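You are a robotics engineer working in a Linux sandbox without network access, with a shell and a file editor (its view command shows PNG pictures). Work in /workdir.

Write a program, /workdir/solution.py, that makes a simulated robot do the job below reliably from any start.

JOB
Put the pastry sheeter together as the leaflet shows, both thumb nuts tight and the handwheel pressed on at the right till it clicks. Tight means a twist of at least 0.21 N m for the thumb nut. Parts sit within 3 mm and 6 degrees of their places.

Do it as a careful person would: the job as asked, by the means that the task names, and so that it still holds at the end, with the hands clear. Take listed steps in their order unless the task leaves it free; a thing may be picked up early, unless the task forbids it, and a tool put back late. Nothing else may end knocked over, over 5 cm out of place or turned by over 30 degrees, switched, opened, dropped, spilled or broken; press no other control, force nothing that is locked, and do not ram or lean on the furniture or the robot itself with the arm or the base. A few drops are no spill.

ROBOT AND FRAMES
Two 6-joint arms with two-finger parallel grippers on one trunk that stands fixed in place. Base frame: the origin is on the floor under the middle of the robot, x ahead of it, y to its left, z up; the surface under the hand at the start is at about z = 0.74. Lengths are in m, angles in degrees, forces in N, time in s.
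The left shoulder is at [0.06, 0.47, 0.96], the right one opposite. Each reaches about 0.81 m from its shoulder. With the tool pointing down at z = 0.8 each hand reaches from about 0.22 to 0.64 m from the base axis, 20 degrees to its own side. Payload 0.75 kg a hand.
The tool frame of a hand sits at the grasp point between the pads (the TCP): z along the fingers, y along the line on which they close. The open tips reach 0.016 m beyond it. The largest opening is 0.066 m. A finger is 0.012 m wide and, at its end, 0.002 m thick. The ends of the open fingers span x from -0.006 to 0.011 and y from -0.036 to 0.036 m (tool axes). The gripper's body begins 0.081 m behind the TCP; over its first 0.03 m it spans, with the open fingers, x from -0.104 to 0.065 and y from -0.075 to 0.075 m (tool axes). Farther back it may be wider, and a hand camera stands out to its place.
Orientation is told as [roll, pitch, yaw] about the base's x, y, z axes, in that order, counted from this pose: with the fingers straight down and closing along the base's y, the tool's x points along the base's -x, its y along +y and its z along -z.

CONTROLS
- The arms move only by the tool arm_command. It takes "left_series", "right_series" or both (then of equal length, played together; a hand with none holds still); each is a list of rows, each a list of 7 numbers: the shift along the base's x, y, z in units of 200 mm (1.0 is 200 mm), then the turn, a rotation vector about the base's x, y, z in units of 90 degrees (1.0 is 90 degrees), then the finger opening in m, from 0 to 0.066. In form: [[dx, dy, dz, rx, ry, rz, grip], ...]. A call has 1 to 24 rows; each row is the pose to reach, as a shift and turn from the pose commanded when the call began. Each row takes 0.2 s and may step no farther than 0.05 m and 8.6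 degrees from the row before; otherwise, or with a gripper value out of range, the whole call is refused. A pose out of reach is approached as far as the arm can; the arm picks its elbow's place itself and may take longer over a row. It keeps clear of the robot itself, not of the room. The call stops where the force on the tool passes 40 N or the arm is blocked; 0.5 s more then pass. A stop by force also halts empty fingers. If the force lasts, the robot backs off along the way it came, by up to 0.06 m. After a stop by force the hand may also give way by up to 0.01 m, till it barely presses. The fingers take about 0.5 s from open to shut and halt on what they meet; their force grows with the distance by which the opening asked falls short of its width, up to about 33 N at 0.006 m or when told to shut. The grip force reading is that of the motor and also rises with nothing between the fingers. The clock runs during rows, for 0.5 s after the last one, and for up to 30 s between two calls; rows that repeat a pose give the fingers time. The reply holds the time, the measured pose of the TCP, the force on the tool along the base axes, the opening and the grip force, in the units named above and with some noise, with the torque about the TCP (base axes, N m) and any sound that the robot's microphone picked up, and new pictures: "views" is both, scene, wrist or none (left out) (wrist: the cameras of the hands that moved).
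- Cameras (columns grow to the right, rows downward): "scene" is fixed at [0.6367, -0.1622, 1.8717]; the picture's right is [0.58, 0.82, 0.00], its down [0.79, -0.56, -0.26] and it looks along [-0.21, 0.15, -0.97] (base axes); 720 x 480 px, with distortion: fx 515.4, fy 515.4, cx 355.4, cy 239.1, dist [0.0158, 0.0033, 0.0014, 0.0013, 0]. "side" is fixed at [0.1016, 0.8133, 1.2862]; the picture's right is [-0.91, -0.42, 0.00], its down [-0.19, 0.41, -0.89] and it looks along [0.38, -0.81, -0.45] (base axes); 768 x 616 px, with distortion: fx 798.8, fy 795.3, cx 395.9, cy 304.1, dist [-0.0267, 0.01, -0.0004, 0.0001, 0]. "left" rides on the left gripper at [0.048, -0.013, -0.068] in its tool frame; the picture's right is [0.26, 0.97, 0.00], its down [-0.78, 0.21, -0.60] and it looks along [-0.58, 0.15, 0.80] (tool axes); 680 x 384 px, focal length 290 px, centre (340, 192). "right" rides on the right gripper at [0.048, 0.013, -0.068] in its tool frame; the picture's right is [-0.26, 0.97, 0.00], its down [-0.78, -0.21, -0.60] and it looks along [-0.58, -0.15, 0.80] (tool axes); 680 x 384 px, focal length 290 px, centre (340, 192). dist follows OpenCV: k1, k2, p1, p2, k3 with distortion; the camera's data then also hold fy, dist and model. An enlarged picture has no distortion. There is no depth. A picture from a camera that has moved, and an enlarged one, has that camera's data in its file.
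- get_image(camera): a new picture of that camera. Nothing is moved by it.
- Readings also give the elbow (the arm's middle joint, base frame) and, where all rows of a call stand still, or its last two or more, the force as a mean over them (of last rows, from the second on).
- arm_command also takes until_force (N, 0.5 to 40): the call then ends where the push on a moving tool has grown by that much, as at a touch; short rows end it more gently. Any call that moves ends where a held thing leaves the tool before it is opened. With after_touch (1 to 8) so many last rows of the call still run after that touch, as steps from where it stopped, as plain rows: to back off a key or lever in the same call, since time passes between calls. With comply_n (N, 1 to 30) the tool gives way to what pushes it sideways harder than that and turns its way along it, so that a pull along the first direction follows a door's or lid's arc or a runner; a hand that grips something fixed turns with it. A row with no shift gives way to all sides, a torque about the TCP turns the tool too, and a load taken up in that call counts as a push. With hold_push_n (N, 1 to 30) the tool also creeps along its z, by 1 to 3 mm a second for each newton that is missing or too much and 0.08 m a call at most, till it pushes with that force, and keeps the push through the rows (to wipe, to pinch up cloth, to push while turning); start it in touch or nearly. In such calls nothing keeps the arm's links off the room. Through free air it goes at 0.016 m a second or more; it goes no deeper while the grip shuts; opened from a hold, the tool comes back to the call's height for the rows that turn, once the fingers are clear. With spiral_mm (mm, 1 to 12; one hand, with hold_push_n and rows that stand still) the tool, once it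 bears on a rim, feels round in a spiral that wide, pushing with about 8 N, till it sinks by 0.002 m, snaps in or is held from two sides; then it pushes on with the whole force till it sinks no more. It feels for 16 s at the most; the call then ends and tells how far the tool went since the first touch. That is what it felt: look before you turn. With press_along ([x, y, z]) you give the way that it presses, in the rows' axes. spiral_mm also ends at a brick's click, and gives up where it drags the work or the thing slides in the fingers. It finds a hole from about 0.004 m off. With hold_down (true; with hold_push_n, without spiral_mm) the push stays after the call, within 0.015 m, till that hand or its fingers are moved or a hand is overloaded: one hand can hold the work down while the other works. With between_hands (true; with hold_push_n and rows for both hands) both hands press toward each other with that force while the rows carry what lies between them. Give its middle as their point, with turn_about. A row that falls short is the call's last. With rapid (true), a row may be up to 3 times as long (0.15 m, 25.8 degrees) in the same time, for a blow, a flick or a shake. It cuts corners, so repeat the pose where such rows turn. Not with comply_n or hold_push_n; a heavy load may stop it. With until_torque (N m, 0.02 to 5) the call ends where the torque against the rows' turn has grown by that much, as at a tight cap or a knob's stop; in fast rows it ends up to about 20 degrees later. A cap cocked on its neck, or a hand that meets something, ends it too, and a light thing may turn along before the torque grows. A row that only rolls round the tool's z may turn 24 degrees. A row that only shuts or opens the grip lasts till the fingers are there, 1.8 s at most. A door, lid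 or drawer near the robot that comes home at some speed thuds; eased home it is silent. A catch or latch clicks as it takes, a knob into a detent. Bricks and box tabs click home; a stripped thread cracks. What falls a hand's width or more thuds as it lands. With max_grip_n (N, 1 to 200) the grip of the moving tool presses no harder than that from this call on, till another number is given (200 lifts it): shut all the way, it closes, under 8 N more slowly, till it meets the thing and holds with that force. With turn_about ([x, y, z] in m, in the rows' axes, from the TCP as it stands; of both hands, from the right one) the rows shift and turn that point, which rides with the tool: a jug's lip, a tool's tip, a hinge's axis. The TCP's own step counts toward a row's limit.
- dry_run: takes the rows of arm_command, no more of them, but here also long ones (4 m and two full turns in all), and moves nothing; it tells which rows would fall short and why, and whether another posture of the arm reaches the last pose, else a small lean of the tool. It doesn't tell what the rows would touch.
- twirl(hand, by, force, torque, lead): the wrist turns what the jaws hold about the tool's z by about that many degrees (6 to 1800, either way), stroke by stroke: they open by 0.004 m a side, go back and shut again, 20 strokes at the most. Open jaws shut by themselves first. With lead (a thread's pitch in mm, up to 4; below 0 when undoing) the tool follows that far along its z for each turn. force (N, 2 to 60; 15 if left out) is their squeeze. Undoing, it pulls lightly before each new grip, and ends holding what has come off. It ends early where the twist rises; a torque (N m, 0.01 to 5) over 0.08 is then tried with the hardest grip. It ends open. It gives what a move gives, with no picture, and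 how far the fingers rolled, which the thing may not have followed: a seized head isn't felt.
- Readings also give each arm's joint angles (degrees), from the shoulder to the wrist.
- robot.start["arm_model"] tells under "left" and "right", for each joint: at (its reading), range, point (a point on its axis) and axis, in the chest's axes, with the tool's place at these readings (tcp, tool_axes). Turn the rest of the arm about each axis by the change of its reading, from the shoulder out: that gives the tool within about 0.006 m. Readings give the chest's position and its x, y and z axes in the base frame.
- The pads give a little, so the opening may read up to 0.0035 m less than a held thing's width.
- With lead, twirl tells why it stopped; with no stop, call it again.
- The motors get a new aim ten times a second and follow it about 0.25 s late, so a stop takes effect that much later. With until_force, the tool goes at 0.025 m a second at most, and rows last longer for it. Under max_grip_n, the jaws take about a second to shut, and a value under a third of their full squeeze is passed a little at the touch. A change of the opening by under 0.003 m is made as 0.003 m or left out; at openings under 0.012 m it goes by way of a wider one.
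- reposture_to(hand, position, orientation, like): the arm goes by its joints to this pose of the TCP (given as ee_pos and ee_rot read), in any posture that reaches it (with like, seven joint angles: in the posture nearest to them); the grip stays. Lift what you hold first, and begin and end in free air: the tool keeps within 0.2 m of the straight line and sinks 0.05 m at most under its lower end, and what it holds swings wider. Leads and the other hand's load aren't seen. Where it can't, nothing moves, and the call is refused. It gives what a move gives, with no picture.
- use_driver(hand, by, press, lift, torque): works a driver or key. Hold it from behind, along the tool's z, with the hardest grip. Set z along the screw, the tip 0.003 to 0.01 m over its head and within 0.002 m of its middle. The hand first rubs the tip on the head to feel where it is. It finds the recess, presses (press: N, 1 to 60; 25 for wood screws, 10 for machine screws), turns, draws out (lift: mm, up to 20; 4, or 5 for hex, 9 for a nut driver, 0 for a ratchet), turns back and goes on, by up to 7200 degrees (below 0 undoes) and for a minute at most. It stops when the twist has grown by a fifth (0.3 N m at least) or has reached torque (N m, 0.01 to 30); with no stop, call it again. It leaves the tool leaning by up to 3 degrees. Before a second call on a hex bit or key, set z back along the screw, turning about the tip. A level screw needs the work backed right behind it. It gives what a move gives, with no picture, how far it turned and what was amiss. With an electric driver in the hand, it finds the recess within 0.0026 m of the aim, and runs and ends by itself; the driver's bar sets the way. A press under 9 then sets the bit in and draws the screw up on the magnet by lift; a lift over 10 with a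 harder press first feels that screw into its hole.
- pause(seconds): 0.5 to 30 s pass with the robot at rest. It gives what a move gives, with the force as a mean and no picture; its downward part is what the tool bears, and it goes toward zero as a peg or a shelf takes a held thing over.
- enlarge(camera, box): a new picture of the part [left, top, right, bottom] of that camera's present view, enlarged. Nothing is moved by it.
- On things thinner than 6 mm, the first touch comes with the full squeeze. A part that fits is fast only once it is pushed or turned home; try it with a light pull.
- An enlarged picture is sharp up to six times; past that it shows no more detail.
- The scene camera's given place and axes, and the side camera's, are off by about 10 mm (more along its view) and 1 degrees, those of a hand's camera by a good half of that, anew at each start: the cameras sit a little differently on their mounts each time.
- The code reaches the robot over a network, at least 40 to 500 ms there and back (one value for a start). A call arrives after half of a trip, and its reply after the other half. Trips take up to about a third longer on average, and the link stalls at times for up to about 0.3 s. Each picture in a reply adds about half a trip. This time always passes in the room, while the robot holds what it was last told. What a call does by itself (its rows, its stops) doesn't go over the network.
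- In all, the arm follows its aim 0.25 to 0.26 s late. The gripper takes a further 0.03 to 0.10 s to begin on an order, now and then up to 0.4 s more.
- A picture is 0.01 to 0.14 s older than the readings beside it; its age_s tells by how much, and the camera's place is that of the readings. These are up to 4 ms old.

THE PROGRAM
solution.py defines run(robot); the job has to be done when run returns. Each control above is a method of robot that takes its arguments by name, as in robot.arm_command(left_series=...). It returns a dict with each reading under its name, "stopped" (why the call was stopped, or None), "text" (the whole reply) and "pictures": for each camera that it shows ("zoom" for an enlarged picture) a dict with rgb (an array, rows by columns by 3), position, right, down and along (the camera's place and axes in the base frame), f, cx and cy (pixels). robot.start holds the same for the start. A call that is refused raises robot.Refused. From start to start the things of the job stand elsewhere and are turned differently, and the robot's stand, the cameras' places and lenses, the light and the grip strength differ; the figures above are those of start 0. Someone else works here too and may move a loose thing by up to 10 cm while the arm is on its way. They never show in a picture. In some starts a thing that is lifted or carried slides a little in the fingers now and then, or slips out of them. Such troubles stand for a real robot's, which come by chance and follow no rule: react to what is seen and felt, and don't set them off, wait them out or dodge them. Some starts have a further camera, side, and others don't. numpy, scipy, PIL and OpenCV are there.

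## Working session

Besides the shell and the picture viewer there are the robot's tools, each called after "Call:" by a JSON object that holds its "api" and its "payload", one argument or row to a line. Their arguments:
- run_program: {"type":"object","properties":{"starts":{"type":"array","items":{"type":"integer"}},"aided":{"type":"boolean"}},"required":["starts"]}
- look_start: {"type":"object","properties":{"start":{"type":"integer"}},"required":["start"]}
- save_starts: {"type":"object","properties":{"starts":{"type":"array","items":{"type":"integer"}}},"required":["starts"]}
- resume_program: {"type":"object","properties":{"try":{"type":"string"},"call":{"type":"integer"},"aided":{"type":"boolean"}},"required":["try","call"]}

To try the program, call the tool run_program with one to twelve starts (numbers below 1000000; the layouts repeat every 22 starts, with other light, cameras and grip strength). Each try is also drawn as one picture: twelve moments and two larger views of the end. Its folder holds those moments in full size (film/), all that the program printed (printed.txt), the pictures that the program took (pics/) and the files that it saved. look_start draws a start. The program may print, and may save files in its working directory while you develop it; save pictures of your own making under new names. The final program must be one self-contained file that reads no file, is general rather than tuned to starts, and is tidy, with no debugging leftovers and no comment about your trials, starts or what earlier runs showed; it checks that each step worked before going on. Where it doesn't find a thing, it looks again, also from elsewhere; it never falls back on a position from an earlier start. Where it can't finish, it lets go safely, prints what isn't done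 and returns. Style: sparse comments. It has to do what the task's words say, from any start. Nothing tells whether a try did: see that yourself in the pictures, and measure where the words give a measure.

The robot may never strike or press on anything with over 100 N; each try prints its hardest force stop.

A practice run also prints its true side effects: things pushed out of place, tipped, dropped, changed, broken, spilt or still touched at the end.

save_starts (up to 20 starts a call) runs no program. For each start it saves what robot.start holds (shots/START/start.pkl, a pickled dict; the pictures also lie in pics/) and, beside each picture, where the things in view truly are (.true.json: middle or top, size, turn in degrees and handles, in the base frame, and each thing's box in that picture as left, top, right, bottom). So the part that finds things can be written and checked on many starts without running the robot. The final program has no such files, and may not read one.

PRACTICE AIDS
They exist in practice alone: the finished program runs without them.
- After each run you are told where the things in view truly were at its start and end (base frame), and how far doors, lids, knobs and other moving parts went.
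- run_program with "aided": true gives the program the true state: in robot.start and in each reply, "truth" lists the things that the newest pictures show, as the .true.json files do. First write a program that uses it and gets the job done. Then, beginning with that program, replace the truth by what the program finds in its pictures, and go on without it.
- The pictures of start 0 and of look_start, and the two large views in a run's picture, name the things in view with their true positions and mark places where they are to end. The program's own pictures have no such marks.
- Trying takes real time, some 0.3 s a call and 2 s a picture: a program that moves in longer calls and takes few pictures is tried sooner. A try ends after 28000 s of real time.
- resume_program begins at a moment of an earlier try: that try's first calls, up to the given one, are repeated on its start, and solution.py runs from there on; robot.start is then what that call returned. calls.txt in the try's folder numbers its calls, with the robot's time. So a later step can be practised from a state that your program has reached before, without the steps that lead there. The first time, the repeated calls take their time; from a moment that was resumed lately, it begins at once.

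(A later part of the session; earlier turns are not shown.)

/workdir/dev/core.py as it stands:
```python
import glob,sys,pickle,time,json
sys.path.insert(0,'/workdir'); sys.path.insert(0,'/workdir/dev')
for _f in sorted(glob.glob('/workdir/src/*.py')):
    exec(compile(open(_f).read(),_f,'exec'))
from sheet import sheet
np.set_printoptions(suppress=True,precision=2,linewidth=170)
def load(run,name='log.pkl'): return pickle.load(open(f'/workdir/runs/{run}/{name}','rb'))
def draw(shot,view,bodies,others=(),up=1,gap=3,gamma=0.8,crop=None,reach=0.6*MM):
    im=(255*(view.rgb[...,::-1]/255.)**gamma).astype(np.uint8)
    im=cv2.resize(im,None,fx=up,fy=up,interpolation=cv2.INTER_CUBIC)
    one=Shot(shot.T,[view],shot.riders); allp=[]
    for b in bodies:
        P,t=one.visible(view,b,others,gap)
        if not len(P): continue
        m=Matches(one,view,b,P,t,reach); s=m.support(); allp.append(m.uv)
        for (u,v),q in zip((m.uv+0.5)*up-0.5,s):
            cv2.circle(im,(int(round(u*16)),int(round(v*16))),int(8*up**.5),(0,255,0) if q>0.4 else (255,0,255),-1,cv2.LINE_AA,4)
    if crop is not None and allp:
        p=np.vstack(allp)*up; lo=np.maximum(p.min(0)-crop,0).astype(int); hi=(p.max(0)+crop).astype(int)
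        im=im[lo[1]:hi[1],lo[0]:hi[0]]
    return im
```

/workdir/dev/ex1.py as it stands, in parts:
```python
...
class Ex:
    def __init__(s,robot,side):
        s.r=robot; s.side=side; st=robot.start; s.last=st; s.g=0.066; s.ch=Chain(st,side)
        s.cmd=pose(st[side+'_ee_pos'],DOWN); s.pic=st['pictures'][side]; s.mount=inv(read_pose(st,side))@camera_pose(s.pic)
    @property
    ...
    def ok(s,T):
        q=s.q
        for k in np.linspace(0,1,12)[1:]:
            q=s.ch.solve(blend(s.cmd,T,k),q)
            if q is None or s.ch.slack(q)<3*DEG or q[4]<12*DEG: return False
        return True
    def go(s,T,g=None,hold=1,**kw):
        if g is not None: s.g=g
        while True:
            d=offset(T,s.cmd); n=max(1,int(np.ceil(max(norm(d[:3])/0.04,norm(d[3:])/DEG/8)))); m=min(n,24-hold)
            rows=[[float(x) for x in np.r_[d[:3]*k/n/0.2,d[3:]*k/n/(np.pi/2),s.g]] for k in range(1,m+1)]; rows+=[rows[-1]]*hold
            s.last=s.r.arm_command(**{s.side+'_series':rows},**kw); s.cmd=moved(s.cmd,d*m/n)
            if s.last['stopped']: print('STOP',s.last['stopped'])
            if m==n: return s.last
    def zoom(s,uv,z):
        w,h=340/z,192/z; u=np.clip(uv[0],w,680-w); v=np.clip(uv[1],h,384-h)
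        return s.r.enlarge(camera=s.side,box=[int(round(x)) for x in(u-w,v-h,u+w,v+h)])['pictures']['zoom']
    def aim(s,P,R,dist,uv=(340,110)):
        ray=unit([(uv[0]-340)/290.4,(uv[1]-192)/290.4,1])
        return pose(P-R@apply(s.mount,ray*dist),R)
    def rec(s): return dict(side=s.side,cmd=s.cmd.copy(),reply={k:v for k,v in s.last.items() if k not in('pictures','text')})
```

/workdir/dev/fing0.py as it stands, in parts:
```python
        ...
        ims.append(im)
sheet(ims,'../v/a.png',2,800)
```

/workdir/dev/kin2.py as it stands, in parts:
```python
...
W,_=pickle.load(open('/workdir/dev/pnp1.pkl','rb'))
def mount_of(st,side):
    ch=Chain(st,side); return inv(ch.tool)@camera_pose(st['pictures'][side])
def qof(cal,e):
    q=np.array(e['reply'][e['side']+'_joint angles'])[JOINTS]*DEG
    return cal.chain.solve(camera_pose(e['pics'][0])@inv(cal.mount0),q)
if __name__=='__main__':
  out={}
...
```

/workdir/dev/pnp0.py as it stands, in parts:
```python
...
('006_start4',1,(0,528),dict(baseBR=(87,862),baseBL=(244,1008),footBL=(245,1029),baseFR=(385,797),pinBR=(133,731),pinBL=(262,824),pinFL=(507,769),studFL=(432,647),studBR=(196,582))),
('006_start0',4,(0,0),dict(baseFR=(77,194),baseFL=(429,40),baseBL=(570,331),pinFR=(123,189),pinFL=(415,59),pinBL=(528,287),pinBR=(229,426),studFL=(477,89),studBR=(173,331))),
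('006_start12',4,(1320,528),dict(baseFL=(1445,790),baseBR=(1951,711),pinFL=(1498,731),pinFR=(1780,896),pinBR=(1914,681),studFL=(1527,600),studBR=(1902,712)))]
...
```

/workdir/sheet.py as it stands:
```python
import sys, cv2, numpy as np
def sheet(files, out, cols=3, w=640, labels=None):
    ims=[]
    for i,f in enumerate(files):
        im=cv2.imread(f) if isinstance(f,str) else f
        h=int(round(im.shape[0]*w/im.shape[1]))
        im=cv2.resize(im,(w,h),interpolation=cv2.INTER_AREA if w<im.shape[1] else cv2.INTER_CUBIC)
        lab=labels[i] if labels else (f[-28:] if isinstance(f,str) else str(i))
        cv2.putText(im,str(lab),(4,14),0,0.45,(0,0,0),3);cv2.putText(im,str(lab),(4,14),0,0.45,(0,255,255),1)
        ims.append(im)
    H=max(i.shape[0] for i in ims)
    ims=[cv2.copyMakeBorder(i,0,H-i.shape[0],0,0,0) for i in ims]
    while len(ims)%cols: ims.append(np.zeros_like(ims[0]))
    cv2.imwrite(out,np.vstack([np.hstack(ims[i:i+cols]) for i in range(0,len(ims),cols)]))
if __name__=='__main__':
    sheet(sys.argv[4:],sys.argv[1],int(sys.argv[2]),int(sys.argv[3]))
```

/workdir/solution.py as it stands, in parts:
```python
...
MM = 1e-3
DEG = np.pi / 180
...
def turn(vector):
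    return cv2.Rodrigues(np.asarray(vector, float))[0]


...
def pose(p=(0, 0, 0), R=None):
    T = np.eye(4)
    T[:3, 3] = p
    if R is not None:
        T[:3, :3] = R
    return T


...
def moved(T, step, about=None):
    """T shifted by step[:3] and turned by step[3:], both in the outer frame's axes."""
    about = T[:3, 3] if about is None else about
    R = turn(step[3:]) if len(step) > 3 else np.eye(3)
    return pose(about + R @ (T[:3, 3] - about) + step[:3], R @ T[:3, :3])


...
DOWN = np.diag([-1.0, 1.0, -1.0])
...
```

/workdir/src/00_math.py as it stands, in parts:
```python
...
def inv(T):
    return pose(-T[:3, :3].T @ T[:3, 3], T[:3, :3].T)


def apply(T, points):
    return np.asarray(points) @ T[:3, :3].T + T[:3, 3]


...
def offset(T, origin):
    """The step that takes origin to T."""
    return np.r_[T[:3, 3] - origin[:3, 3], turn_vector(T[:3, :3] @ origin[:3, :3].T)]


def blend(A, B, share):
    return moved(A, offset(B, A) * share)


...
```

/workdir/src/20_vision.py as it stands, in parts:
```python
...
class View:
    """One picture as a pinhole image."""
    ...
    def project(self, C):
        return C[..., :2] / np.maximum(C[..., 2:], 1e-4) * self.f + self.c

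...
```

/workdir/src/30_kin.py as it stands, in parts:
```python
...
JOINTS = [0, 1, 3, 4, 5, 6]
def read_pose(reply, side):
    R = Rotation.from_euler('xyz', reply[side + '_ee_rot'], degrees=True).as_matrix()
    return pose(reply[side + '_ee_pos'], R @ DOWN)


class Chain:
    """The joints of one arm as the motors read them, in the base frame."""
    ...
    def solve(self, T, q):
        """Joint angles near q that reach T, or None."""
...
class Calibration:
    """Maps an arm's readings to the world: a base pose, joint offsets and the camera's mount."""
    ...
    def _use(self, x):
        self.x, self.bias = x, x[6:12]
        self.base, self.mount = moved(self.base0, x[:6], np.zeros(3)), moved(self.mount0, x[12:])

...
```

View /workdir/v/a.png

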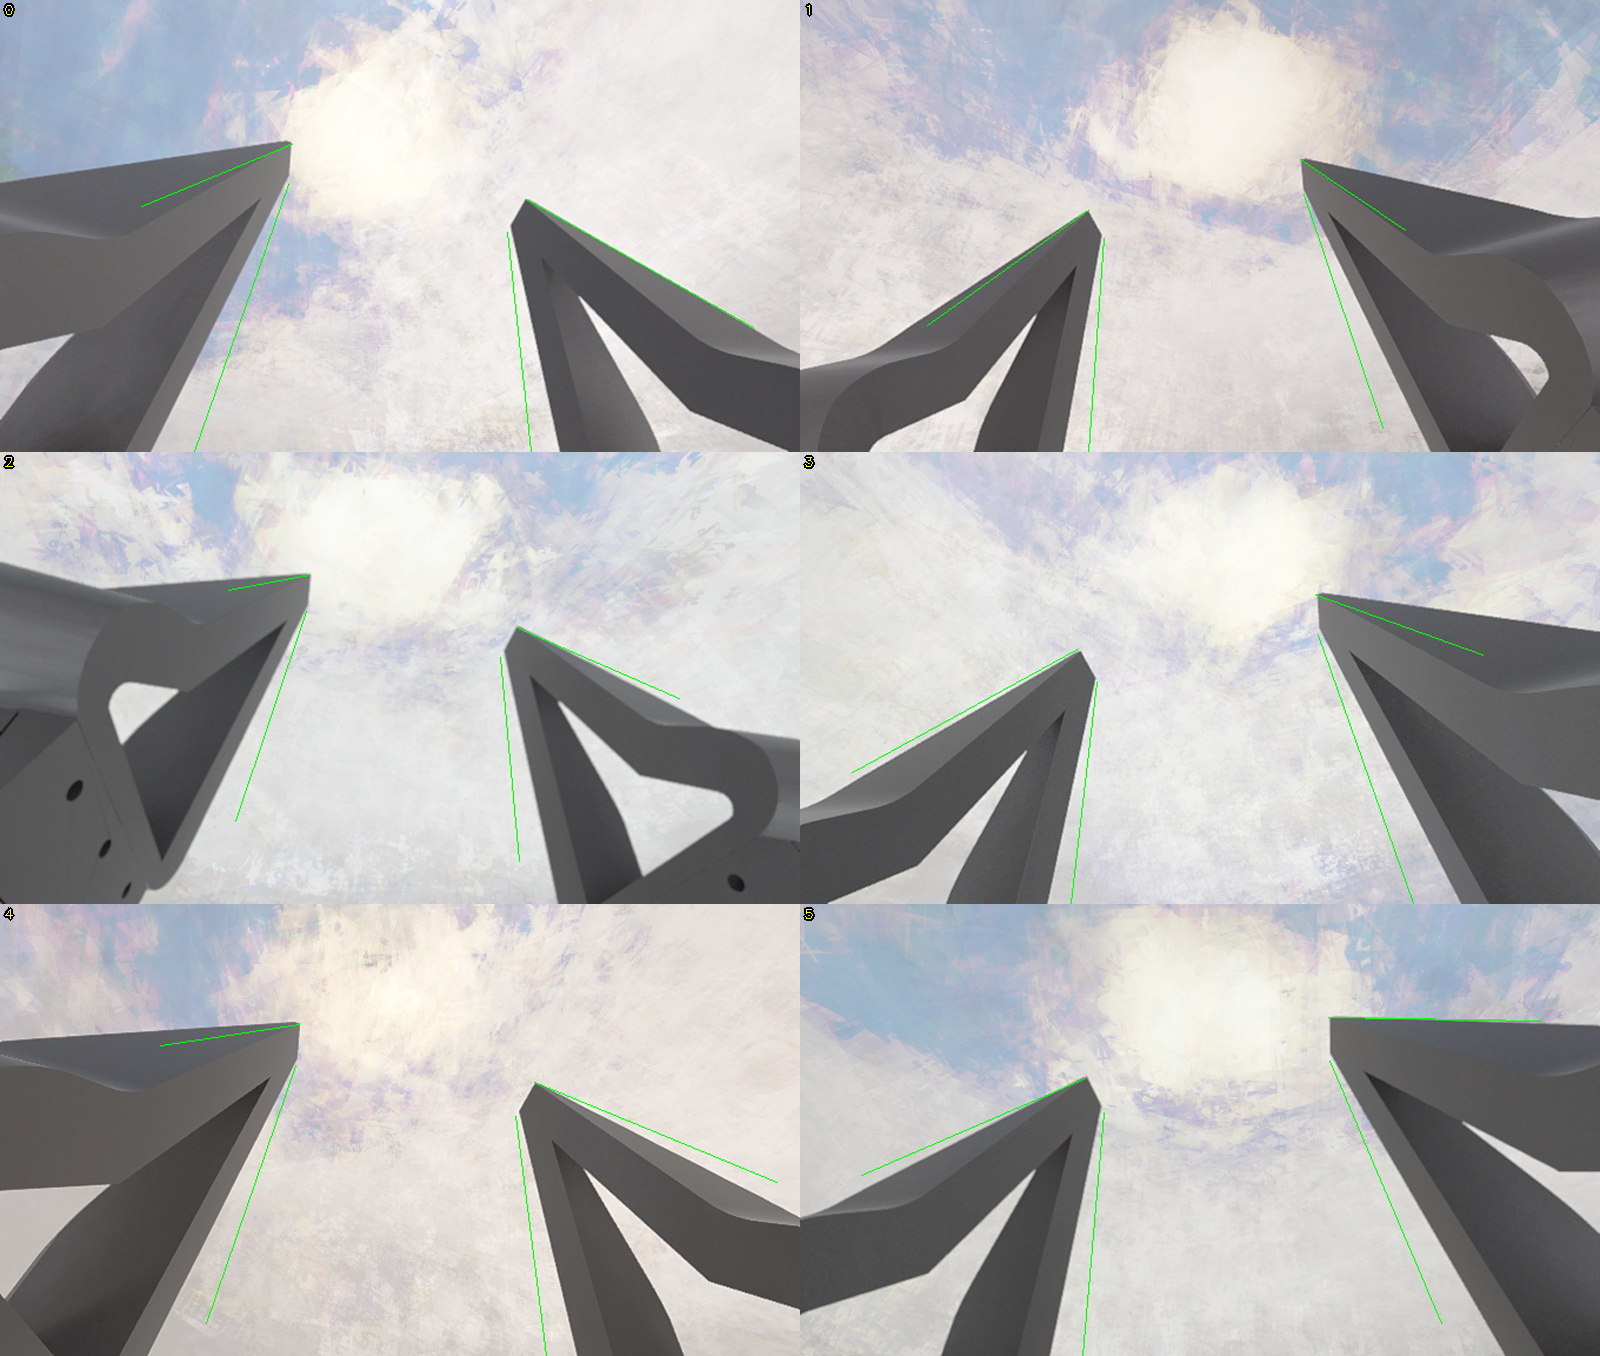

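```bash
cd /workdir/dev; cat > fing1.py <<'E'
from pm import *
K=pickle.load(open('kin2.pkl','rb'))
def bp(key,off,uv,y):
    M=K[key]['mount']; u=(np.array(uv)-off+0.5)*680/800-0.5
    d=M[:3,:3]@np.r_[(u-[339.5,191.5])/290.4,1]; t=(y*MM-M[1,3])/d[1]; return (M[:3,3]+t*d)*1000
for uv in[(310,575),(309,605),(163,887),(195,625),(130,603),(90,640),(80,690),(286,621)]: print('L',uv,bp(('1','left'),(0,452),uv,-33))
for uv in[(517,627),(505,651),(557,903),(665,724),(745,745),(778,790),(760,845),(531,676)]: print('R',uv,bp(('1','left'),(0,452),uv,33))
for uv in[(1088,211),(1101,235),(1063,451),(945,345),(850,375),(1075,267)]: print('L',uv,bp(('0','right'),(800,0),uv,-33))
for uv in[(1302,159),(1305,190),(1450,451),(1440,250),(1560,290),(1329,212)]: print('R',uv,bp(('0','right'),(800,0),uv,33))
E
python3 fing1.py
cd ..; cat src/00* src/10* src/20* src/30* dev/ex1.py > solution.py; cat >> solution.py <<'E'
def run(robot):
    st=robot.start
    A={s:Ex(robot,s) for s in ('left','right')}
    L,R=A['left'],A['right']
    log=[]
    # right hand looks at the left gripper
    L.go(pose([0.36,0.25,1.0],DOWN))
    Rr=turn(X*35*DEG)@turn(Z*80*DEG)@DOWN
    Tt=R.aim(np.array([0.36,0.25,1.05]),turn(X*65*DEG)@turn(Z*90*DEG)@DOWN,0.42,(340,100)); print(Tt[:3,3],R.ok(Tt))
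    R.go(Tt)
    for yaw,g in((0,0.066),(90,0.066),(90,0.0),(-90,0.03),(45,0.066)):
        L.go(pose([0.36,0.25,1.0],turn(Z*yaw*DEG)@DOWN),g=g,hold=4)
        log.append(dict(L=L.rec(),R=R.rec(),pics=[R.zoom((340,100),2.0),R.zoom((340,85),4.0)],own=robot.get_image(camera='left')['pictures']['left']))
    # fine positioning: small steps
    L.go(pose([0.42,0.1,1.0],DOWN),g=0.02,hold=2)
    rng=np.random.default_rng(0); fine=[]
    for axis in range(6):
        for s in [1,1,1,1,1,-1,-1,-1,-1,-1]:
            d=np.zeros(6); d[axis]=s*(0.6*MM if axis<3 else 0.3*DEG)
            L.go(moved(L.cmd,d),hold=0); fine.append(L.rec())
    r=robot.pause(seconds=2); L.last=r; fine.append(L.rec())
    pickle.dump(dict(log=log,fine=fine,start=dict(st)),open('log.pkl','wb'))
E
```

```text
L (310, 575) [  8.26 -33.    16.02]
L (309, 605) [ -3.78 -33.    20.82]
L (163, 887) [ -2.18 -33.   -63.76]
L (195, 625) [ 27.67 -33.   -50.52]
L (130, 603) [ 34.2  -33.   -59.13]
L (90, 640) [ 33.55 -33.   -63.31]
L (80, 690) [ 30.87 -33.   -65.14]
L (286, 621) [  6.51 -33.    -9.78]
R (517, 627) [ 8.73 33.   15.54]
R (505, 651) [-0.32 33.   15.04]
R (557, 903) [-16.07  33.   -54.3 ]
R (665, 724) [ 23.73  33.   -43.43]
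R (745, 745) [ 29.5   33.   -52.86]
R (778, 790) [ 28.37  33.   -58.61]
R (760, 845) [ 22.67  33.   -62.05]
R (531, 676) [ 4.55 33.   -5.5 ]
L (1088, 211) [  8.29 -33.    15.44]
L (1101, 235) [ -1.44 -33.    15.2 ]
L (1063, 451) [-13.75 -33.   -43.74]
L (945, 345) [ 23.65 -33.   -42.54]
L (850, 375) [ 31.73 -33.   -51.8 ]
L (1075, 267) [  4.11 -33.    -5.65]
R (1302, 159) [10.06 33.   13.  ]
R (1305, 190) [-0.18 33.   12.96]
R (1450, 451) [  5.41  33.   -57.03]
R (1440, 250) [ 30.53  33.   -48.43]
R (1560, 290) [ 37.05  33.   -59.44]
R (1329, 212) [  8.56  33.   -10.83]
```

Call:
{"api": "run_program", "payload": {
  "starts": [0]
}}

```text
start 0: the program ran to its end; ended at 76 s after 85 calls; force stops 0; side effects: none; picture: runs/008_start0/film.png
truly, at the start (base frame, m): flour pan middle [0.354, -0.331, 0.763], turned -101.0 degrees; lower bearing middle [0.407, 0.236, 0.768], turned -177.0 degrees; lower bearing middle [0.351, 0.204, 0.768], turned -1.0 degrees; gap block middle [0.431, 0.154, 0.775], turned 113.0 degrees; gap block middle [0.521, 0.404, 0.775], turned -32.0 degrees; top block middle [0.498, 0.126, 0.768], turned -110.0 degrees; top block middle [0.426, 0.355, 0.768], turned 93.0 degrees; steel roller middle [0.563, 0.251, 0.777], turned -11.0 degrees; wooden roller middle [0.643, 0.243, 0.777], turned -11.0 degrees; dough table middle [0.439, -0.317, 0.766], turned -101.0 degrees; dough table middle [0.487, -0.439, 0.766], turned -102.0 degrees; finger guard middle [0.331, 0.011, 0.777], turned -101.0 degrees; bridge plate middle [0.482, 0.276, 0.777], turned -101.0 degrees; thumb nut middle [0.282, -0.286, 0.764], turned -101.0 degrees; thumb nut middle [0.354, -0.45, 0.749], turned 172.0 degrees; handwheel middle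 [0.314, -0.188, 0.793], turned -11.0 degrees
truly, at the end (base frame, m): flour pan middle [0.354, -0.331, 0.763], turned -101.0 degrees; lower bearing middle [0.407, 0.236, 0.768], turned -177.0 degrees; lower bearing middle [0.351, 0.204, 0.768], turned -1.0 degrees; gap block middle [0.431, 0.154, 0.775], turned 113.0 degrees; gap block middle [0.521, 0.404, 0.775], turned -32.0 degrees; top block middle [0.498, 0.126, 0.768], turned -110.0 degrees; top block middle [0.426, 0.355, 0.768], turned 93.0 degrees; steel roller middle [0.563, 0.251, 0.777], turned -11.0 degrees; wooden roller middle [0.643, 0.243, 0.777], turned -11.0 degrees; dough table middle [0.439, -0.317, 0.766], turned -101.0 degrees; dough table middle [0.487, -0.439, 0.766], turned -102.0 degrees; finger guard middle [0.331, 0.011, 0.777], turned -101.0 degrees; bridge plate middle [0.482, 0.276, 0.777], turned -101.0 degrees; thumb nut middle [0.282, -0.286, 0.764], turned -101.0 degrees; thumb nut middle [0.354, -0.45, 0.749], turned 172.0 degrees; handwheel middle [0.314, -0.188, 0.793], turned -11.0 degrees
[ 0.33547255 -0.08590842  1.10975681] True
```

```bash
cd /workdir/dev; cat > fing2.py <<'E'
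from kin2 import *
K=pickle.load(open('kin2.pkl','rb')); D=load('008_start0'); cal={}
for s in('left','right'):
    cal[s]=Calibration(Chain(D['start'],s),inv(W['006_start0']),mount_of(D['start'],s)); cal[s]._use(K['0',s]['x'])
def tool(e,s):
    c=cal[s]; q=np.array(e['reply'][s+'_joint angles'])[JOINTS]*DEG; return c.tool(c.chain.solve(read_pose(e['reply'],s),q))
if __name__=='__main__':
  ims=[]
  for k,plane,y0 in((0,0,-33),(1,1,0),(2,1,0)):
    e=D['log'][k]; C=tool(e['R'],'right')@cal['right'].mount; T=tool(e['L'],'left'); print(apply(inv(T),C[:3,3])*1000)
    V=View(e['pics'][0]); 
    a=np.arange(-120,120,0.4); z=np.arange(-200,30,0.4); A,Zz=np.meshgrid(a,z)
    Pt=np.stack([A,A*0+y0,Zz] if plane==0 else [A*0+y0,A,Zz],-1)*MM
    uv=V.project(apply(inv(C)@T,Pt)).astype(np.float32)
    im=cv2.remap(V.rgb[...,::-1],uv,None,cv2.INTER_CUBIC); im=(255*(im/255)**0.5).astype(np.uint8)
    for v in range(-200,30,20):
        r=int((v+200)/0.4); cv2.line(im,(0,r),(600,r),(0,255,0),1); cv2.putText(im,str(v),(0,r-2),0,0.4,(0,0,255))
    for v in range(-120,120,20):
        r=int((v+120)/0.4); cv2.line(im,(r,0),(r,600),(0,255,0),1); cv2.putText(im,str(v),(r,10),0,0.4,(0,0,255))
    ims.append(im)
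  sheet(ims,'../v/a.png',3,660)
  p=None
  for i,e in enumerate(D['fine']):
    d=offset(read_pose(e['reply'],'left'),D['fine'][0]['cmd']); c=offset(e['cmd'],D['fine'][0]['cmd'])
    ax=min(i//10,5); k=1000 if ax<3 else 1/DEG
    print(f"{c[ax]*k:.1f}>{d[ax]*k:.1f}",end=' ' if i%10<9 else f'  {d[:3]*1000} {d[3:]/DEG}\n')
E
python3 fing2.py
```

```text
[  60.2  -426.84 -115.06]
[ 425.03   55.8  -114.78]
[ 424.44   58.81 -115.45]
0.0>-0.9 0.6>-0.8 1.2>-0.5 1.8>-0.5 2.4>-0.3 1.8>-0.3 1.2>0.0 0.6>0.0 0.0>-0.5 -0.6>-1.0  [-1.  -0.4 -2.6] [0.8  0.8  0.09]
0.6>-0.3 1.2>-0.3 1.8>0.1 2.4>0.9 3.0>1.0 2.4>1.0 1.8>1.0 1.2>1.0 0.6>1.0 0.0>0.7  [-0.8  0.7 -4.9] [0.9  0.9  0.09]
0.6>-4.8 1.2>-4.8 1.8>-2.1 2.4>-1.9 3.0>-1.9 2.4>-1.9 1.8>-1.9 1.2>-1.9 0.6>-1.9 -0.0>-4.0  [-0.7  0.3 -4. ] [0.9  0.8  0.09]
0.3>0.9 0.6>0.9 0.9>1.3 1.2>1.3 1.5>1.9 1.2>1.8 0.9>1.6 0.6>1.6 0.3>1.5 0.0>1.0  [-1.7 -0.5 -4.2] [1.   1.   0.09]
0.3>1.0 0.6>1.0 0.9>1.5 1.2>1.5 1.5>1.7 1.2>1.7 0.9>1.4 0.6>1.4 0.3>1.3 0.0>1.3  [ -0.3   1.  -10. ] [1.   1.3  0.09]
0.3>0.1 0.6>0.6 0.9>0.6 1.2>1.0 1.5>1.4 1.2>1.4 0.9>1.0 0.6>1.0 0.3>0.7 0.0>0.4  [-0.5  1.4 -9.2] [1.1  1.2  0.39]
0.0>0.4 
```

View /workdir/v/a.png

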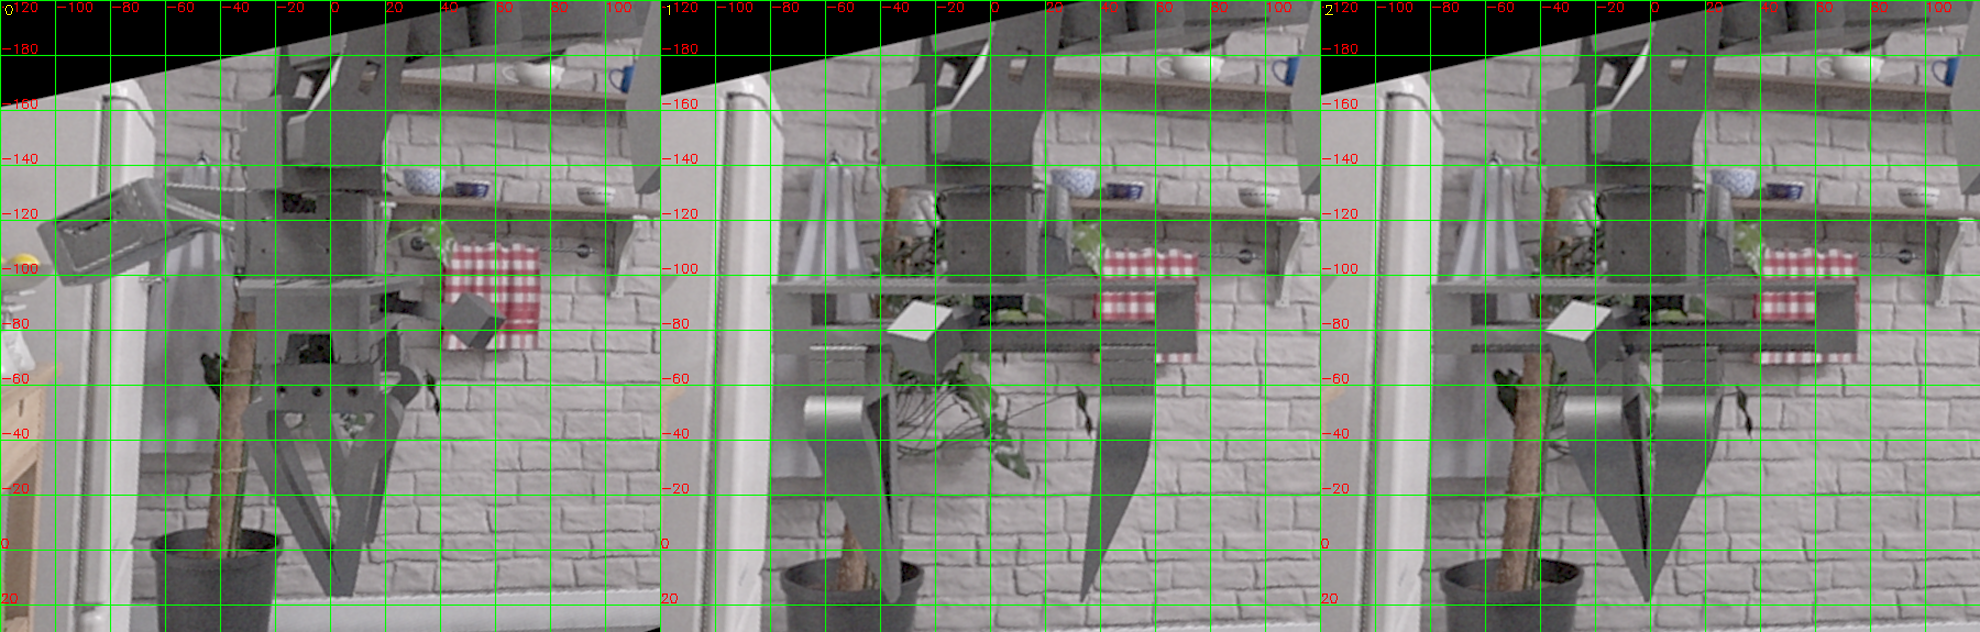

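```bash
cd /workdir
cd dev; cat > fr1.py <<'E'
from kin2 import *
D=load('008_start0'); ch=Chain(D['start'],'left')
for i,e in enumerate(D['fine']):
    q=np.array(e['reply']['left_joint angles'])[JOINTS]*DEG; q=ch.solve(read_pose(e['reply'],'left'),q); qc=ch.solve(e['cmd'],q)
    if i==0: q0=qc
    if 18<=i<52: print(i,(qc-q0)/DEG,(q-qc)/DEG,e['reply']['left_contact_force'])
for st in('0','1','12'):
  D=load('007_start'+st)
  for side in('left','right'):
    ch=Chain(D['start'],side); E=[];S=[];qp=None
    for e in D['log']:
        if e['side']!=side or e['tag']!='frame': continue
        q=np.array(e['reply'][side+'_joint angles'])[JOINTS]*DEG; qc=ch.solve(e['cmd'],q); qb=ch.solve(blend(e['cmd'],qp,0.1),q) if qp is not None else None
        if qb is not None: E.append((q-qc)/DEG); S.append(np.sign(qc-qb))
        qp=e['cmd']
    E=np.array(E);S=np.array(S)
    print(st,side,'mean',E.mean(0),'lag',(E*S).mean(0),'sd',E.std(0))
E
python3 fr1.py
```

```text
18 [ 0.   -0.24  0.41  0.   -0.17  0.  ] [-0.01  1.15 -0.86  0.02  1.13  0.09] [0.0, 0.9, -0.3]
19 [ 0.05 -0.12  0.2   0.   -0.08  0.05] [-0.05  1.   -0.78  0.02  1.05  0.05] [-6.4, 7.4, -4.4]
20 [ 0.05 -0.1   0.06  0.    0.05  0.05] [-0.05  0.99 -0.67  0.02  0.95  0.05] [-5.7, 7.9, -4.2]
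21 [ 0.05 -0.09 -0.08  0.    0.17  0.05] [-0.05  1.   -0.56  0.02  0.98  0.05] [-5.8, 7.1, -3.7]
22 [ 0.05 -0.07 -0.23  0.    0.3   0.05] [-0.    1.04 -1.04 -0.05  1.21  0.09] [-6.6, 6.4, -3.8]
23 [ 0.05 -0.06 -0.37  0.    0.42  0.05] [-0.03  1.06 -1.    0.02  1.21  0.07] [-5.1, 6.1, -3.1]
24 [ 0.05 -0.04 -0.51  0.    0.55  0.05] [-0.03  1.04 -0.85  0.02  1.08  0.07] [-5.1, 6.0, -4.4]
25 [ 0.05 -0.06 -0.37  0.    0.42  0.05] [-0.03  1.06 -1.    0.02  1.21  0.07] [-5.5, 5.9, -3.7]
26 [ 0.05 -0.07 -0.23  0.    0.3   0.05] [-0.03  1.07 -1.14  0.02  1.34  0.07] [-0.8, 1.2, 0.1]
27 [ 0.05 -0.09 -0.08  0.    0.17  0.05] [-0.03  1.09 -1.28  0.02  1.47  0.07] [-1.7, 0.7, 0.1]
28 [ 0.05 -0.1   0.06  0.    0.04  0.05] [-0.02  1.06 -1.36  0.02  1.42  0.07] [1.6, -2.8, 1.6]
29 [ 0.05 -0.12  0.2   0.   -0.08  0.05] [ 0.    1.06 -1.05 -0.05  1.2   0.09] [4.5, -5.3, 4.1]
30 [ 0.13  0.11 -0.18 -0.21  0.29  0.11] [-0.08  0.83 -0.65  0.16  0.8   0.03] [4.5, -4.7, 2.8]
31 [ 0.21  0.33 -0.57 -0.41  0.67  0.17] [-0.16  0.61 -0.27  0.37  0.43 -0.03] [5.0, -5.2, 2.5]
32 [ 0.29  0.55 -0.95 -0.62  1.05  0.23] [-0.21  0.38 -0.65  0.08  0.91 -0.11] [-9.0, 9.6, -3.8]
33 [ 0.37  0.78 -1.34 -0.83  1.42  0.28] [-0.28  0.18 -0.33  0.29  0.57 -0.16] [3.4, -1.9, 3.2]
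34 [ 0.45  1.   -1.73 -1.04  1.81  0.34] [-0.18  0.05 -0.11  0.08  0.69 -0.08] [-8.9, 8.1, -3.7]
35 [ 0.37  0.78 -1.34 -0.83  1.43  0.29] [-0.09  0.4  -0.67  0.01  1.13 -0.01] [-8.4, 9.4, -3.9]
36 [ 0.29  0.55 -0.95 -0.62  1.05  0.23] [-0.02  0.63 -0.29 -0.13  0.52  0.06] [3.3, -3.9, 3.4]
37 [ 0.21  0.33 -0.56 -0.42  0.67  0.17] [ 0.07  0.83 -0.64 -0.33  0.88  0.12] [-5.7, 5.9, -3.1]
38 [ 0.13  0.1  -0.18 -0.21  0.29  0.12] [ 0.13  1.08 -1.06 -0.4   1.27  0.18] [-0.5, 0.5, -0.8]
39 [ 0.05 -0.12  0.2  -0.   -0.08  0.05] [ 0.12  1.24 -1.33  0.03  1.5   0.21] [1.1, -2.9, 2.4]
40 [-0.03  0.1  -0.17  0.21  0.28 -0.01] [ 0.2   1.02 -0.95 -0.19  1.14  0.27] [2.2, -2.4, 1.5]
41 [-0.12  0.31 -0.54  0.43  0.65 -0.08] [ 0.28  0.81 -0.58 -0.4   0.77  0.33] [1.6, -2.1, 1.3]
42 [-0.2   0.53 -0.92  0.65  1.02 -0.14] [ 0.09  0.62 -0.63 -0.05  0.92  0.18] [-6.7, 7.6, -5.0]
43 [-0.28  0.75 -1.3   0.86  1.39 -0.2 ] [ 0.02  0.41 -0.26 -0.2   0.49  0.1 ] [-7.6, 8.3, -3.7]
44 [-0.37  0.97 -1.67  1.08  1.75 -0.25] [ 0.09  0.27 -0.01 -0.21  0.24  0.06] [-6.9, 6.1, -2.7]
45 [-0.28  0.75 -1.3   0.86  1.39 -0.2 ] [ 0.01  0.48 -0.39  0.01  0.61  0.  ] [-6.1, 5.5, -3.4]
46 [-0.2   0.53 -0.92  0.65  1.01 -0.14] [-0.06  0.7  -0.76  0.01  0.77  0.04] [4.7, -5.1, 3.9]
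47 [-0.12  0.31 -0.54  0.44  0.65 -0.08] [-0.15  0.89 -1.1   0.22  1.12 -0.02] [4.9, -5.0, 3.2]
48 [-0.04  0.1  -0.17  0.22  0.28 -0.02] [-0.23  0.99 -0.76  0.22  0.97 -0.11] [4.8, -5.3, 2.9]
49 [ 0.04 -0.14  0.23  0.01 -0.09  0.05] [-0.19  1.31 -0.34  0.23  0.65 -0.08] [7.5, -8.3, 3.5]
50 [ 0.04 -0.14  0.23  0.01 -0.1   0.35] [-0.19  1.31 -0.25  0.22  0.57 -0.38] [5.8, -6.7, 2.7]
51 [ 0.04 -0.14  0.23  0.01 -0.1   0.65] [-0.18  1.4  -0.39  0.03  0.69 -0.19] [0.0, 1.0, -1.8]
0 left mean [  4.31  -6.25  14.79 -10.41  -8.53 -50.55] lag [-0.74 -3.88 -3.94 -1.52 -4.33 -4.68] sd [ 5.04  7.84 14.23  8.92 13.08 30.6 ]
0 right mean [-0.13  1.11 -1.53  0.14  1.58  0.11] lag [-0.08 -0.07  0.57 -0.01  0.47 -0.34] sd [0.22 1.34 1.83 0.41 0.93 0.5 ]
1 left mean [-0.06  1.41 -1.29  0.19  1.29 -0.16] lag [-0.1  -0.07  0.36 -0.21  0.38 -0.06] sd [0.2  0.91 1.24 0.41 0.69 0.44]
1 right mean [ 0.14  0.84 -0.08 -0.3   0.84  2.32] lag [-0.06 -1.09 -0.47 -0.14 -0.39  0.08] sd [0.18 1.24 1.23 0.54 0.81 0.69]
12 left mean [-0.87  1.47 -1.57  1.99  1.25 -7.38] lag [-0.24  0.05  0.95 -0.61  0.82 -0.9 ] sd [0.42 1.73 3.7  1.21 2.76 2.73]
12 right mean [-0.03  1.28 -0.16  0.01  0.36 -0.07] lag [-0.13 -0.72 -0.27 -0.13 -0.15 -0.24] sd [0.2  0.88 0.64 0.25 0.43 0.33]
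```

```bash
cd /workdir; sed -i "s/s.cmd=pose(st\[side+'_ee_pos'\],DOWN)/s.cmd=read_pose(st,side)/" dev/ex1.py; cat src/00* src/10* src/20* src/30* dev/ex1.py > solution.py; cat >> solution.py <<'E'
def run(robot):
    st=robot.start; L=Ex(robot,'left'); out=[]
    def rec(tag): e=L.rec(); e['tag']=tag; out.append(e)
    def still(tag,n=2):
        for i in range(n): L.go(L.cmd,hold=0); rec(tag+' still')
        L.last=robot.pause(seconds=2); rec(tag+' pause')
    still('start',1)
    P=pose([0.45,0.08,0.98],DOWN)
    for k,d in enumerate(([0,0,0.04],[0,0,-0.03],[0.04,0,0],[-0.04,0,0],[0,0.04,0],[0,-0.04,0])):
        L.go(moved(P,np.array(d)),hold=0); L.go(P,hold=0); rec(f'from {d}'); still('   ')
    for k in range(8):
        L.go(moved(L.cmd,Z*-0.003),hold=0); rec('down3')
    rng=np.random.default_rng(0)
    for k in range(4):
        G=moved(P,np.r_[rng.normal(0,0.015,3),rng.normal(0,0.03,3)])
        L.go(G,hold=0); rec('servo0'); out[-1]['goal']=G
        for i in range(7):
            L.go(moved(L.cmd,offset(G,read_pose(L.last,'left'))*0.9),hold=0); rec('  servo'); out[-1]['goal']=G
    pickle.dump(dict(out=out,start=dict(st)),open('log.pkl','wb'))
E
cat > dev/fr2.py <<'E'
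from core import *
D=load(sys.argv[1]); ch=Chain(D['start'],'left'); np.set_printoptions(precision=1)
for e in D['out']:
    T=read_pose(e['reply'],'left'); q=np.array(e['reply']['left_joint angles'])[JOINTS]*DEG; q=ch.solve(T,q); qc=ch.solve(e['cmd'],q); d=offset(T,e.get('goal',e['cmd']))
    f=lambda v,p:' '.join(f'{x:5.{p}f}' for x in v)
    print(f"{e['tag']:18s}",f(d[:3]*1000,1),'|',f(d[3:]/DEG,1),'|',f((q-qc)/DEG,2),'|',f(e['reply']['left_contact_force'],0))
E
```

```text
(no output)
```

Call:
{"api": "run_program", "payload": {
  "starts": [3]
}}

```text
start 3: the program ran to its end; ended at 71 s after 72 calls; force stops 0; side effects: none; picture: runs/009_start3/film.png
truly, at the start (base frame, m): flour pan middle [0.376, -0.429, 0.763], turned -98.0 degrees; lower bearing middle [0.44, 0.055, 0.768], turned -121.0 degrees; lower bearing middle [0.37, 0.138, 0.768], turned -1.0 degrees; gap block middle [0.307, -0.019, 0.775], turned 143.0 degrees; gap block middle [0.381, 0.383, 0.757], turned -1.0 degrees; top block middle [0.478, 0.366, 0.757], turned -14.0 degrees; top block middle [0.357, 0.037, 0.768], turned -98.0 degrees; steel roller middle [0.545, 0.165, 0.777], turned -8.0 degrees; wooden roller middle [0.626, 0.163, 0.777], turned -8.0 degrees; dough table middle [0.459, -0.41, 0.766], turned -98.0 degrees; dough table middle [0.579, -0.457, 0.766], turned 41.0 degrees; finger guard middle [0.33, -0.09, 0.777], turned -98.0 degrees; bridge plate middle [0.463, 0.185, 0.777], turned -98.0 degrees; thumb nut middle [0.275, -0.42, 0.764], turned -73.0 degrees; thumb nut middle [0.361, -0.544, 0.749], turned -147.0 degrees; handwheel middle [0.326, -0.29, 0.793], turned -8.0 degrees
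truly, at the end (base frame, m): flour pan middle [0.376, -0.429, 0.763], turned -98.0 degrees; lower bearing middle [0.44, 0.055, 0.768], turned -121.0 degrees; lower bearing middle [0.37, 0.138, 0.768], turned -1.0 degrees; gap block middle [0.307, -0.019, 0.775], turned 143.0 degrees; gap block middle [0.381, 0.383, 0.757], turned -1.0 degrees; top block middle [0.478, 0.366, 0.757], turned -14.0 degrees; top block middle [0.357, 0.037, 0.768], turned -98.0 degrees; steel roller middle [0.545, 0.165, 0.777], turned -8.0 degrees; wooden roller middle [0.626, 0.163, 0.777], turned -8.0 degrees; dough table middle [0.459, -0.41, 0.766], turned -98.0 degrees; dough table middle [0.579, -0.457, 0.766], turned 41.0 degrees; finger guard middle [0.33, -0.09, 0.777], turned -98.0 degrees; bridge plate middle [0.463, 0.185, 0.777], turned -98.0 degrees; thumb nut middle [0.275, -0.42, 0.764], turned -73.0 degrees; thumb nut middle [0.361, -0.544, 0.749], turned -147.0 degrees; handwheel middle [0.326, -0.29, 0.793], turned -8.0 degrees
```

```bash
cd /workdir/dev; python3 fr2.py $(ls ../runs | tail -1)
```

```text
start still         -0.2  -0.1   0.0 |  -0.1   0.1   0.0 | -0.03 -0.05  0.09  0.13 -0.09 -0.01 |    -0     1    -1
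start pause         -0.2  -0.1   0.0 |  -0.1   0.1   0.0 | -0.03 -0.05  0.09  0.13 -0.09 -0.01 |    -0     1    -1
from [0, 0, 0.04]   -9.7  -2.8 -18.0 |   1.0   1.5   0.2 |  0.79 -0.54  4.49  0.39 -2.19  1.02 |    13   -14     3
    still           -9.9  -2.5 -18.3 |   0.9   1.4   0.2 |  0.78 -0.88  5.18  0.38 -2.68  1.01 |    15   -15     4
    still           -9.9  -2.5 -18.3 |   0.9   1.4   0.2 |  0.78 -0.88  5.18  0.38 -2.68  1.01 |    14   -14     5
    pause           -9.9  -2.5 -18.3 |   0.9   1.4   0.2 |  0.78 -0.88  5.18  0.38 -2.68  1.01 |    14   -14     4
from [0, 0, -0.03] -10.3  -2.3 -11.2 |   0.5   1.0   0.1 |  0.80 -1.52  5.00  0.37 -2.42  0.94 |    -6     6    -4
    still           -9.9  -2.4  -9.0 |   0.4   0.9   0.1 |  0.78 -1.48  4.48  0.37 -2.09  0.92 |    -7     7    -5
    still           -9.9  -2.4  -9.0 |   0.4   0.9   0.1 |  0.78 -1.48  4.48  0.37 -2.09  0.92 |    -7     7    -5
    pause           -9.9  -2.4  -9.0 |   0.4   0.9   0.1 |  0.78 -1.48  4.48  0.37 -2.09  0.92 |    -6     6    -5
from [0.04, 0, 0]  -19.9  -3.2 -16.0 |   0.8   1.4  -0.0 |  1.56 -3.26  9.11  0.47 -4.30  1.59 |    13   -13     3
    still          -20.6  -2.7 -16.9 |   0.9   1.4   0.1 |  1.60 -3.48  9.68  0.40 -4.58  1.72 |    13   -14     3
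    still          -20.6  -2.7 -16.9 |   0.9   1.4   0.1 |  1.60 -3.48  9.68  0.40 -4.58  1.72 |    13   -14     2
    pause          -20.6  -2.7 -16.9 |   0.9   1.4   0.1 |  1.60 -3.48  9.68  0.40 -4.58  1.72 |    14   -13     3
from [-0.04, 0, 0] -24.5  -2.4   2.0 |  -0.6  -0.0   0.1 |  1.88 -6.36 11.23  0.41 -5.31  2.01 |   -11    11    -5
    still          -23.4  -3.2   2.3 |  -0.6  -0.0   0.1 |  1.85 -5.91 10.37  0.41 -4.90  1.99 |   -12    12    -4
    still          -23.4  -3.2   2.3 |  -0.6  -0.0   0.1 |  1.85 -5.91 10.37  0.41 -4.90  1.99 |   -13    12    -5
    pause          -23.4  -3.2   2.3 |  -0.6  -0.0   0.1 |  1.85 -5.91 10.37  0.41 -4.90  1.99 |   -11    12    -5
from [0, 0.04, 0]  -22.4   0.1   2.7 |  -0.6  -0.0   0.0 |  1.53 -6.46 11.28  0.41 -5.26  1.57 |   -11    11    -3
    still          -22.1  -0.9   2.7 |  -0.6  -0.0   0.0 |  1.58 -6.16 10.74  0.41 -5.02  1.62 |   -11    12    -5
    still          -22.1  -0.9   2.7 |  -0.6  -0.0   0.0 |  1.58 -6.16 10.74  0.41 -5.02  1.62 |   -11    12    -6
    pause          -22.1  -0.9   2.8 |  -0.6  -0.0   0.0 |  1.58 -6.15 10.72  0.41 -5.00  1.62 |   -10    12    -6
from [0, -0.04, 0] -23.2  -2.5 -16.6 |   0.6   1.2  -0.1 |  1.77 -4.52 11.50  0.46 -5.72  1.69 |    12   -13     3
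    still          -24.0  -1.8 -16.6 |   0.7   1.2  -0.1 |  1.80 -4.78 11.97  0.39 -5.85  1.72 |    13   -14     3
    still          -24.0  -1.8 -16.6 |   0.7   1.2  -0.1 |  1.80 -4.78 11.97  0.39 -5.85  1.72 |    12   -14     4
    pause          -24.0  -1.8 -16.6 |   0.7   1.2  -0.1 |  1.80 -4.78 11.97  0.39 -5.85  1.72 |    12   -13     3
down3              -24.3  -1.2 -16.4 |   0.7   1.2  -0.1 |  1.78 -4.80 11.94  0.39 -5.81  1.69 |    13   -14     3
down3              -24.3  -0.9 -16.2 |   0.7   1.2  -0.1 |  1.76 -4.69 11.69  0.39 -5.67  1.67 |    12   -14     3
down3              -24.9   0.1 -16.6 |   0.7   1.2  -0.1 |  1.73 -4.88 12.08  0.39 -5.87  1.63 |    12   -13     3
down3              -25.1   0.3 -15.9 |   0.7   1.2  -0.1 |  1.74 -4.81 11.81  0.39 -5.67  1.63 |     8    -8     1
down3              -25.0   0.4 -16.5 |   0.6   1.2  -0.1 |  1.69 -4.74 11.78  0.46 -5.79  1.59 |    11   -13     3
down3              -24.8   0.4 -15.9 |   0.6   1.2  -0.1 |  1.68 -4.56 11.35  0.46 -5.53  1.57 |    12   -12     3
down3              -24.6  -0.3 -13.7 |   0.5   1.1  -0.1 |  1.72 -4.41 10.65  0.46 -5.12  1.60 |    10   -12     2
down3              -24.8   0.1 -14.8 |   0.5   1.1  -0.1 |  1.70 -4.41 10.85  0.46 -5.32  1.58 |    10   -11     1
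servo0             -24.3   3.1 -16.6 |   0.4   1.2  -0.1 |  1.39 -7.28 16.61  0.62 -8.18  1.43 |    -2     4    -4Traceback (most recent call last):
  File "/workdir/dev/fr2.py", line 6, in <module>
    print(f"{e['tag']:18s}",f(d[:3]*1000,1),'|',f(d[3:]/DEG,1),'|',f((q-qc)/DEG,2),'|',f(e['reply']['left_contact_force'],0))
                                                                      ~^~~
TypeError: unsupported operand type(s) for -: 'float' and 'NoneType'
```

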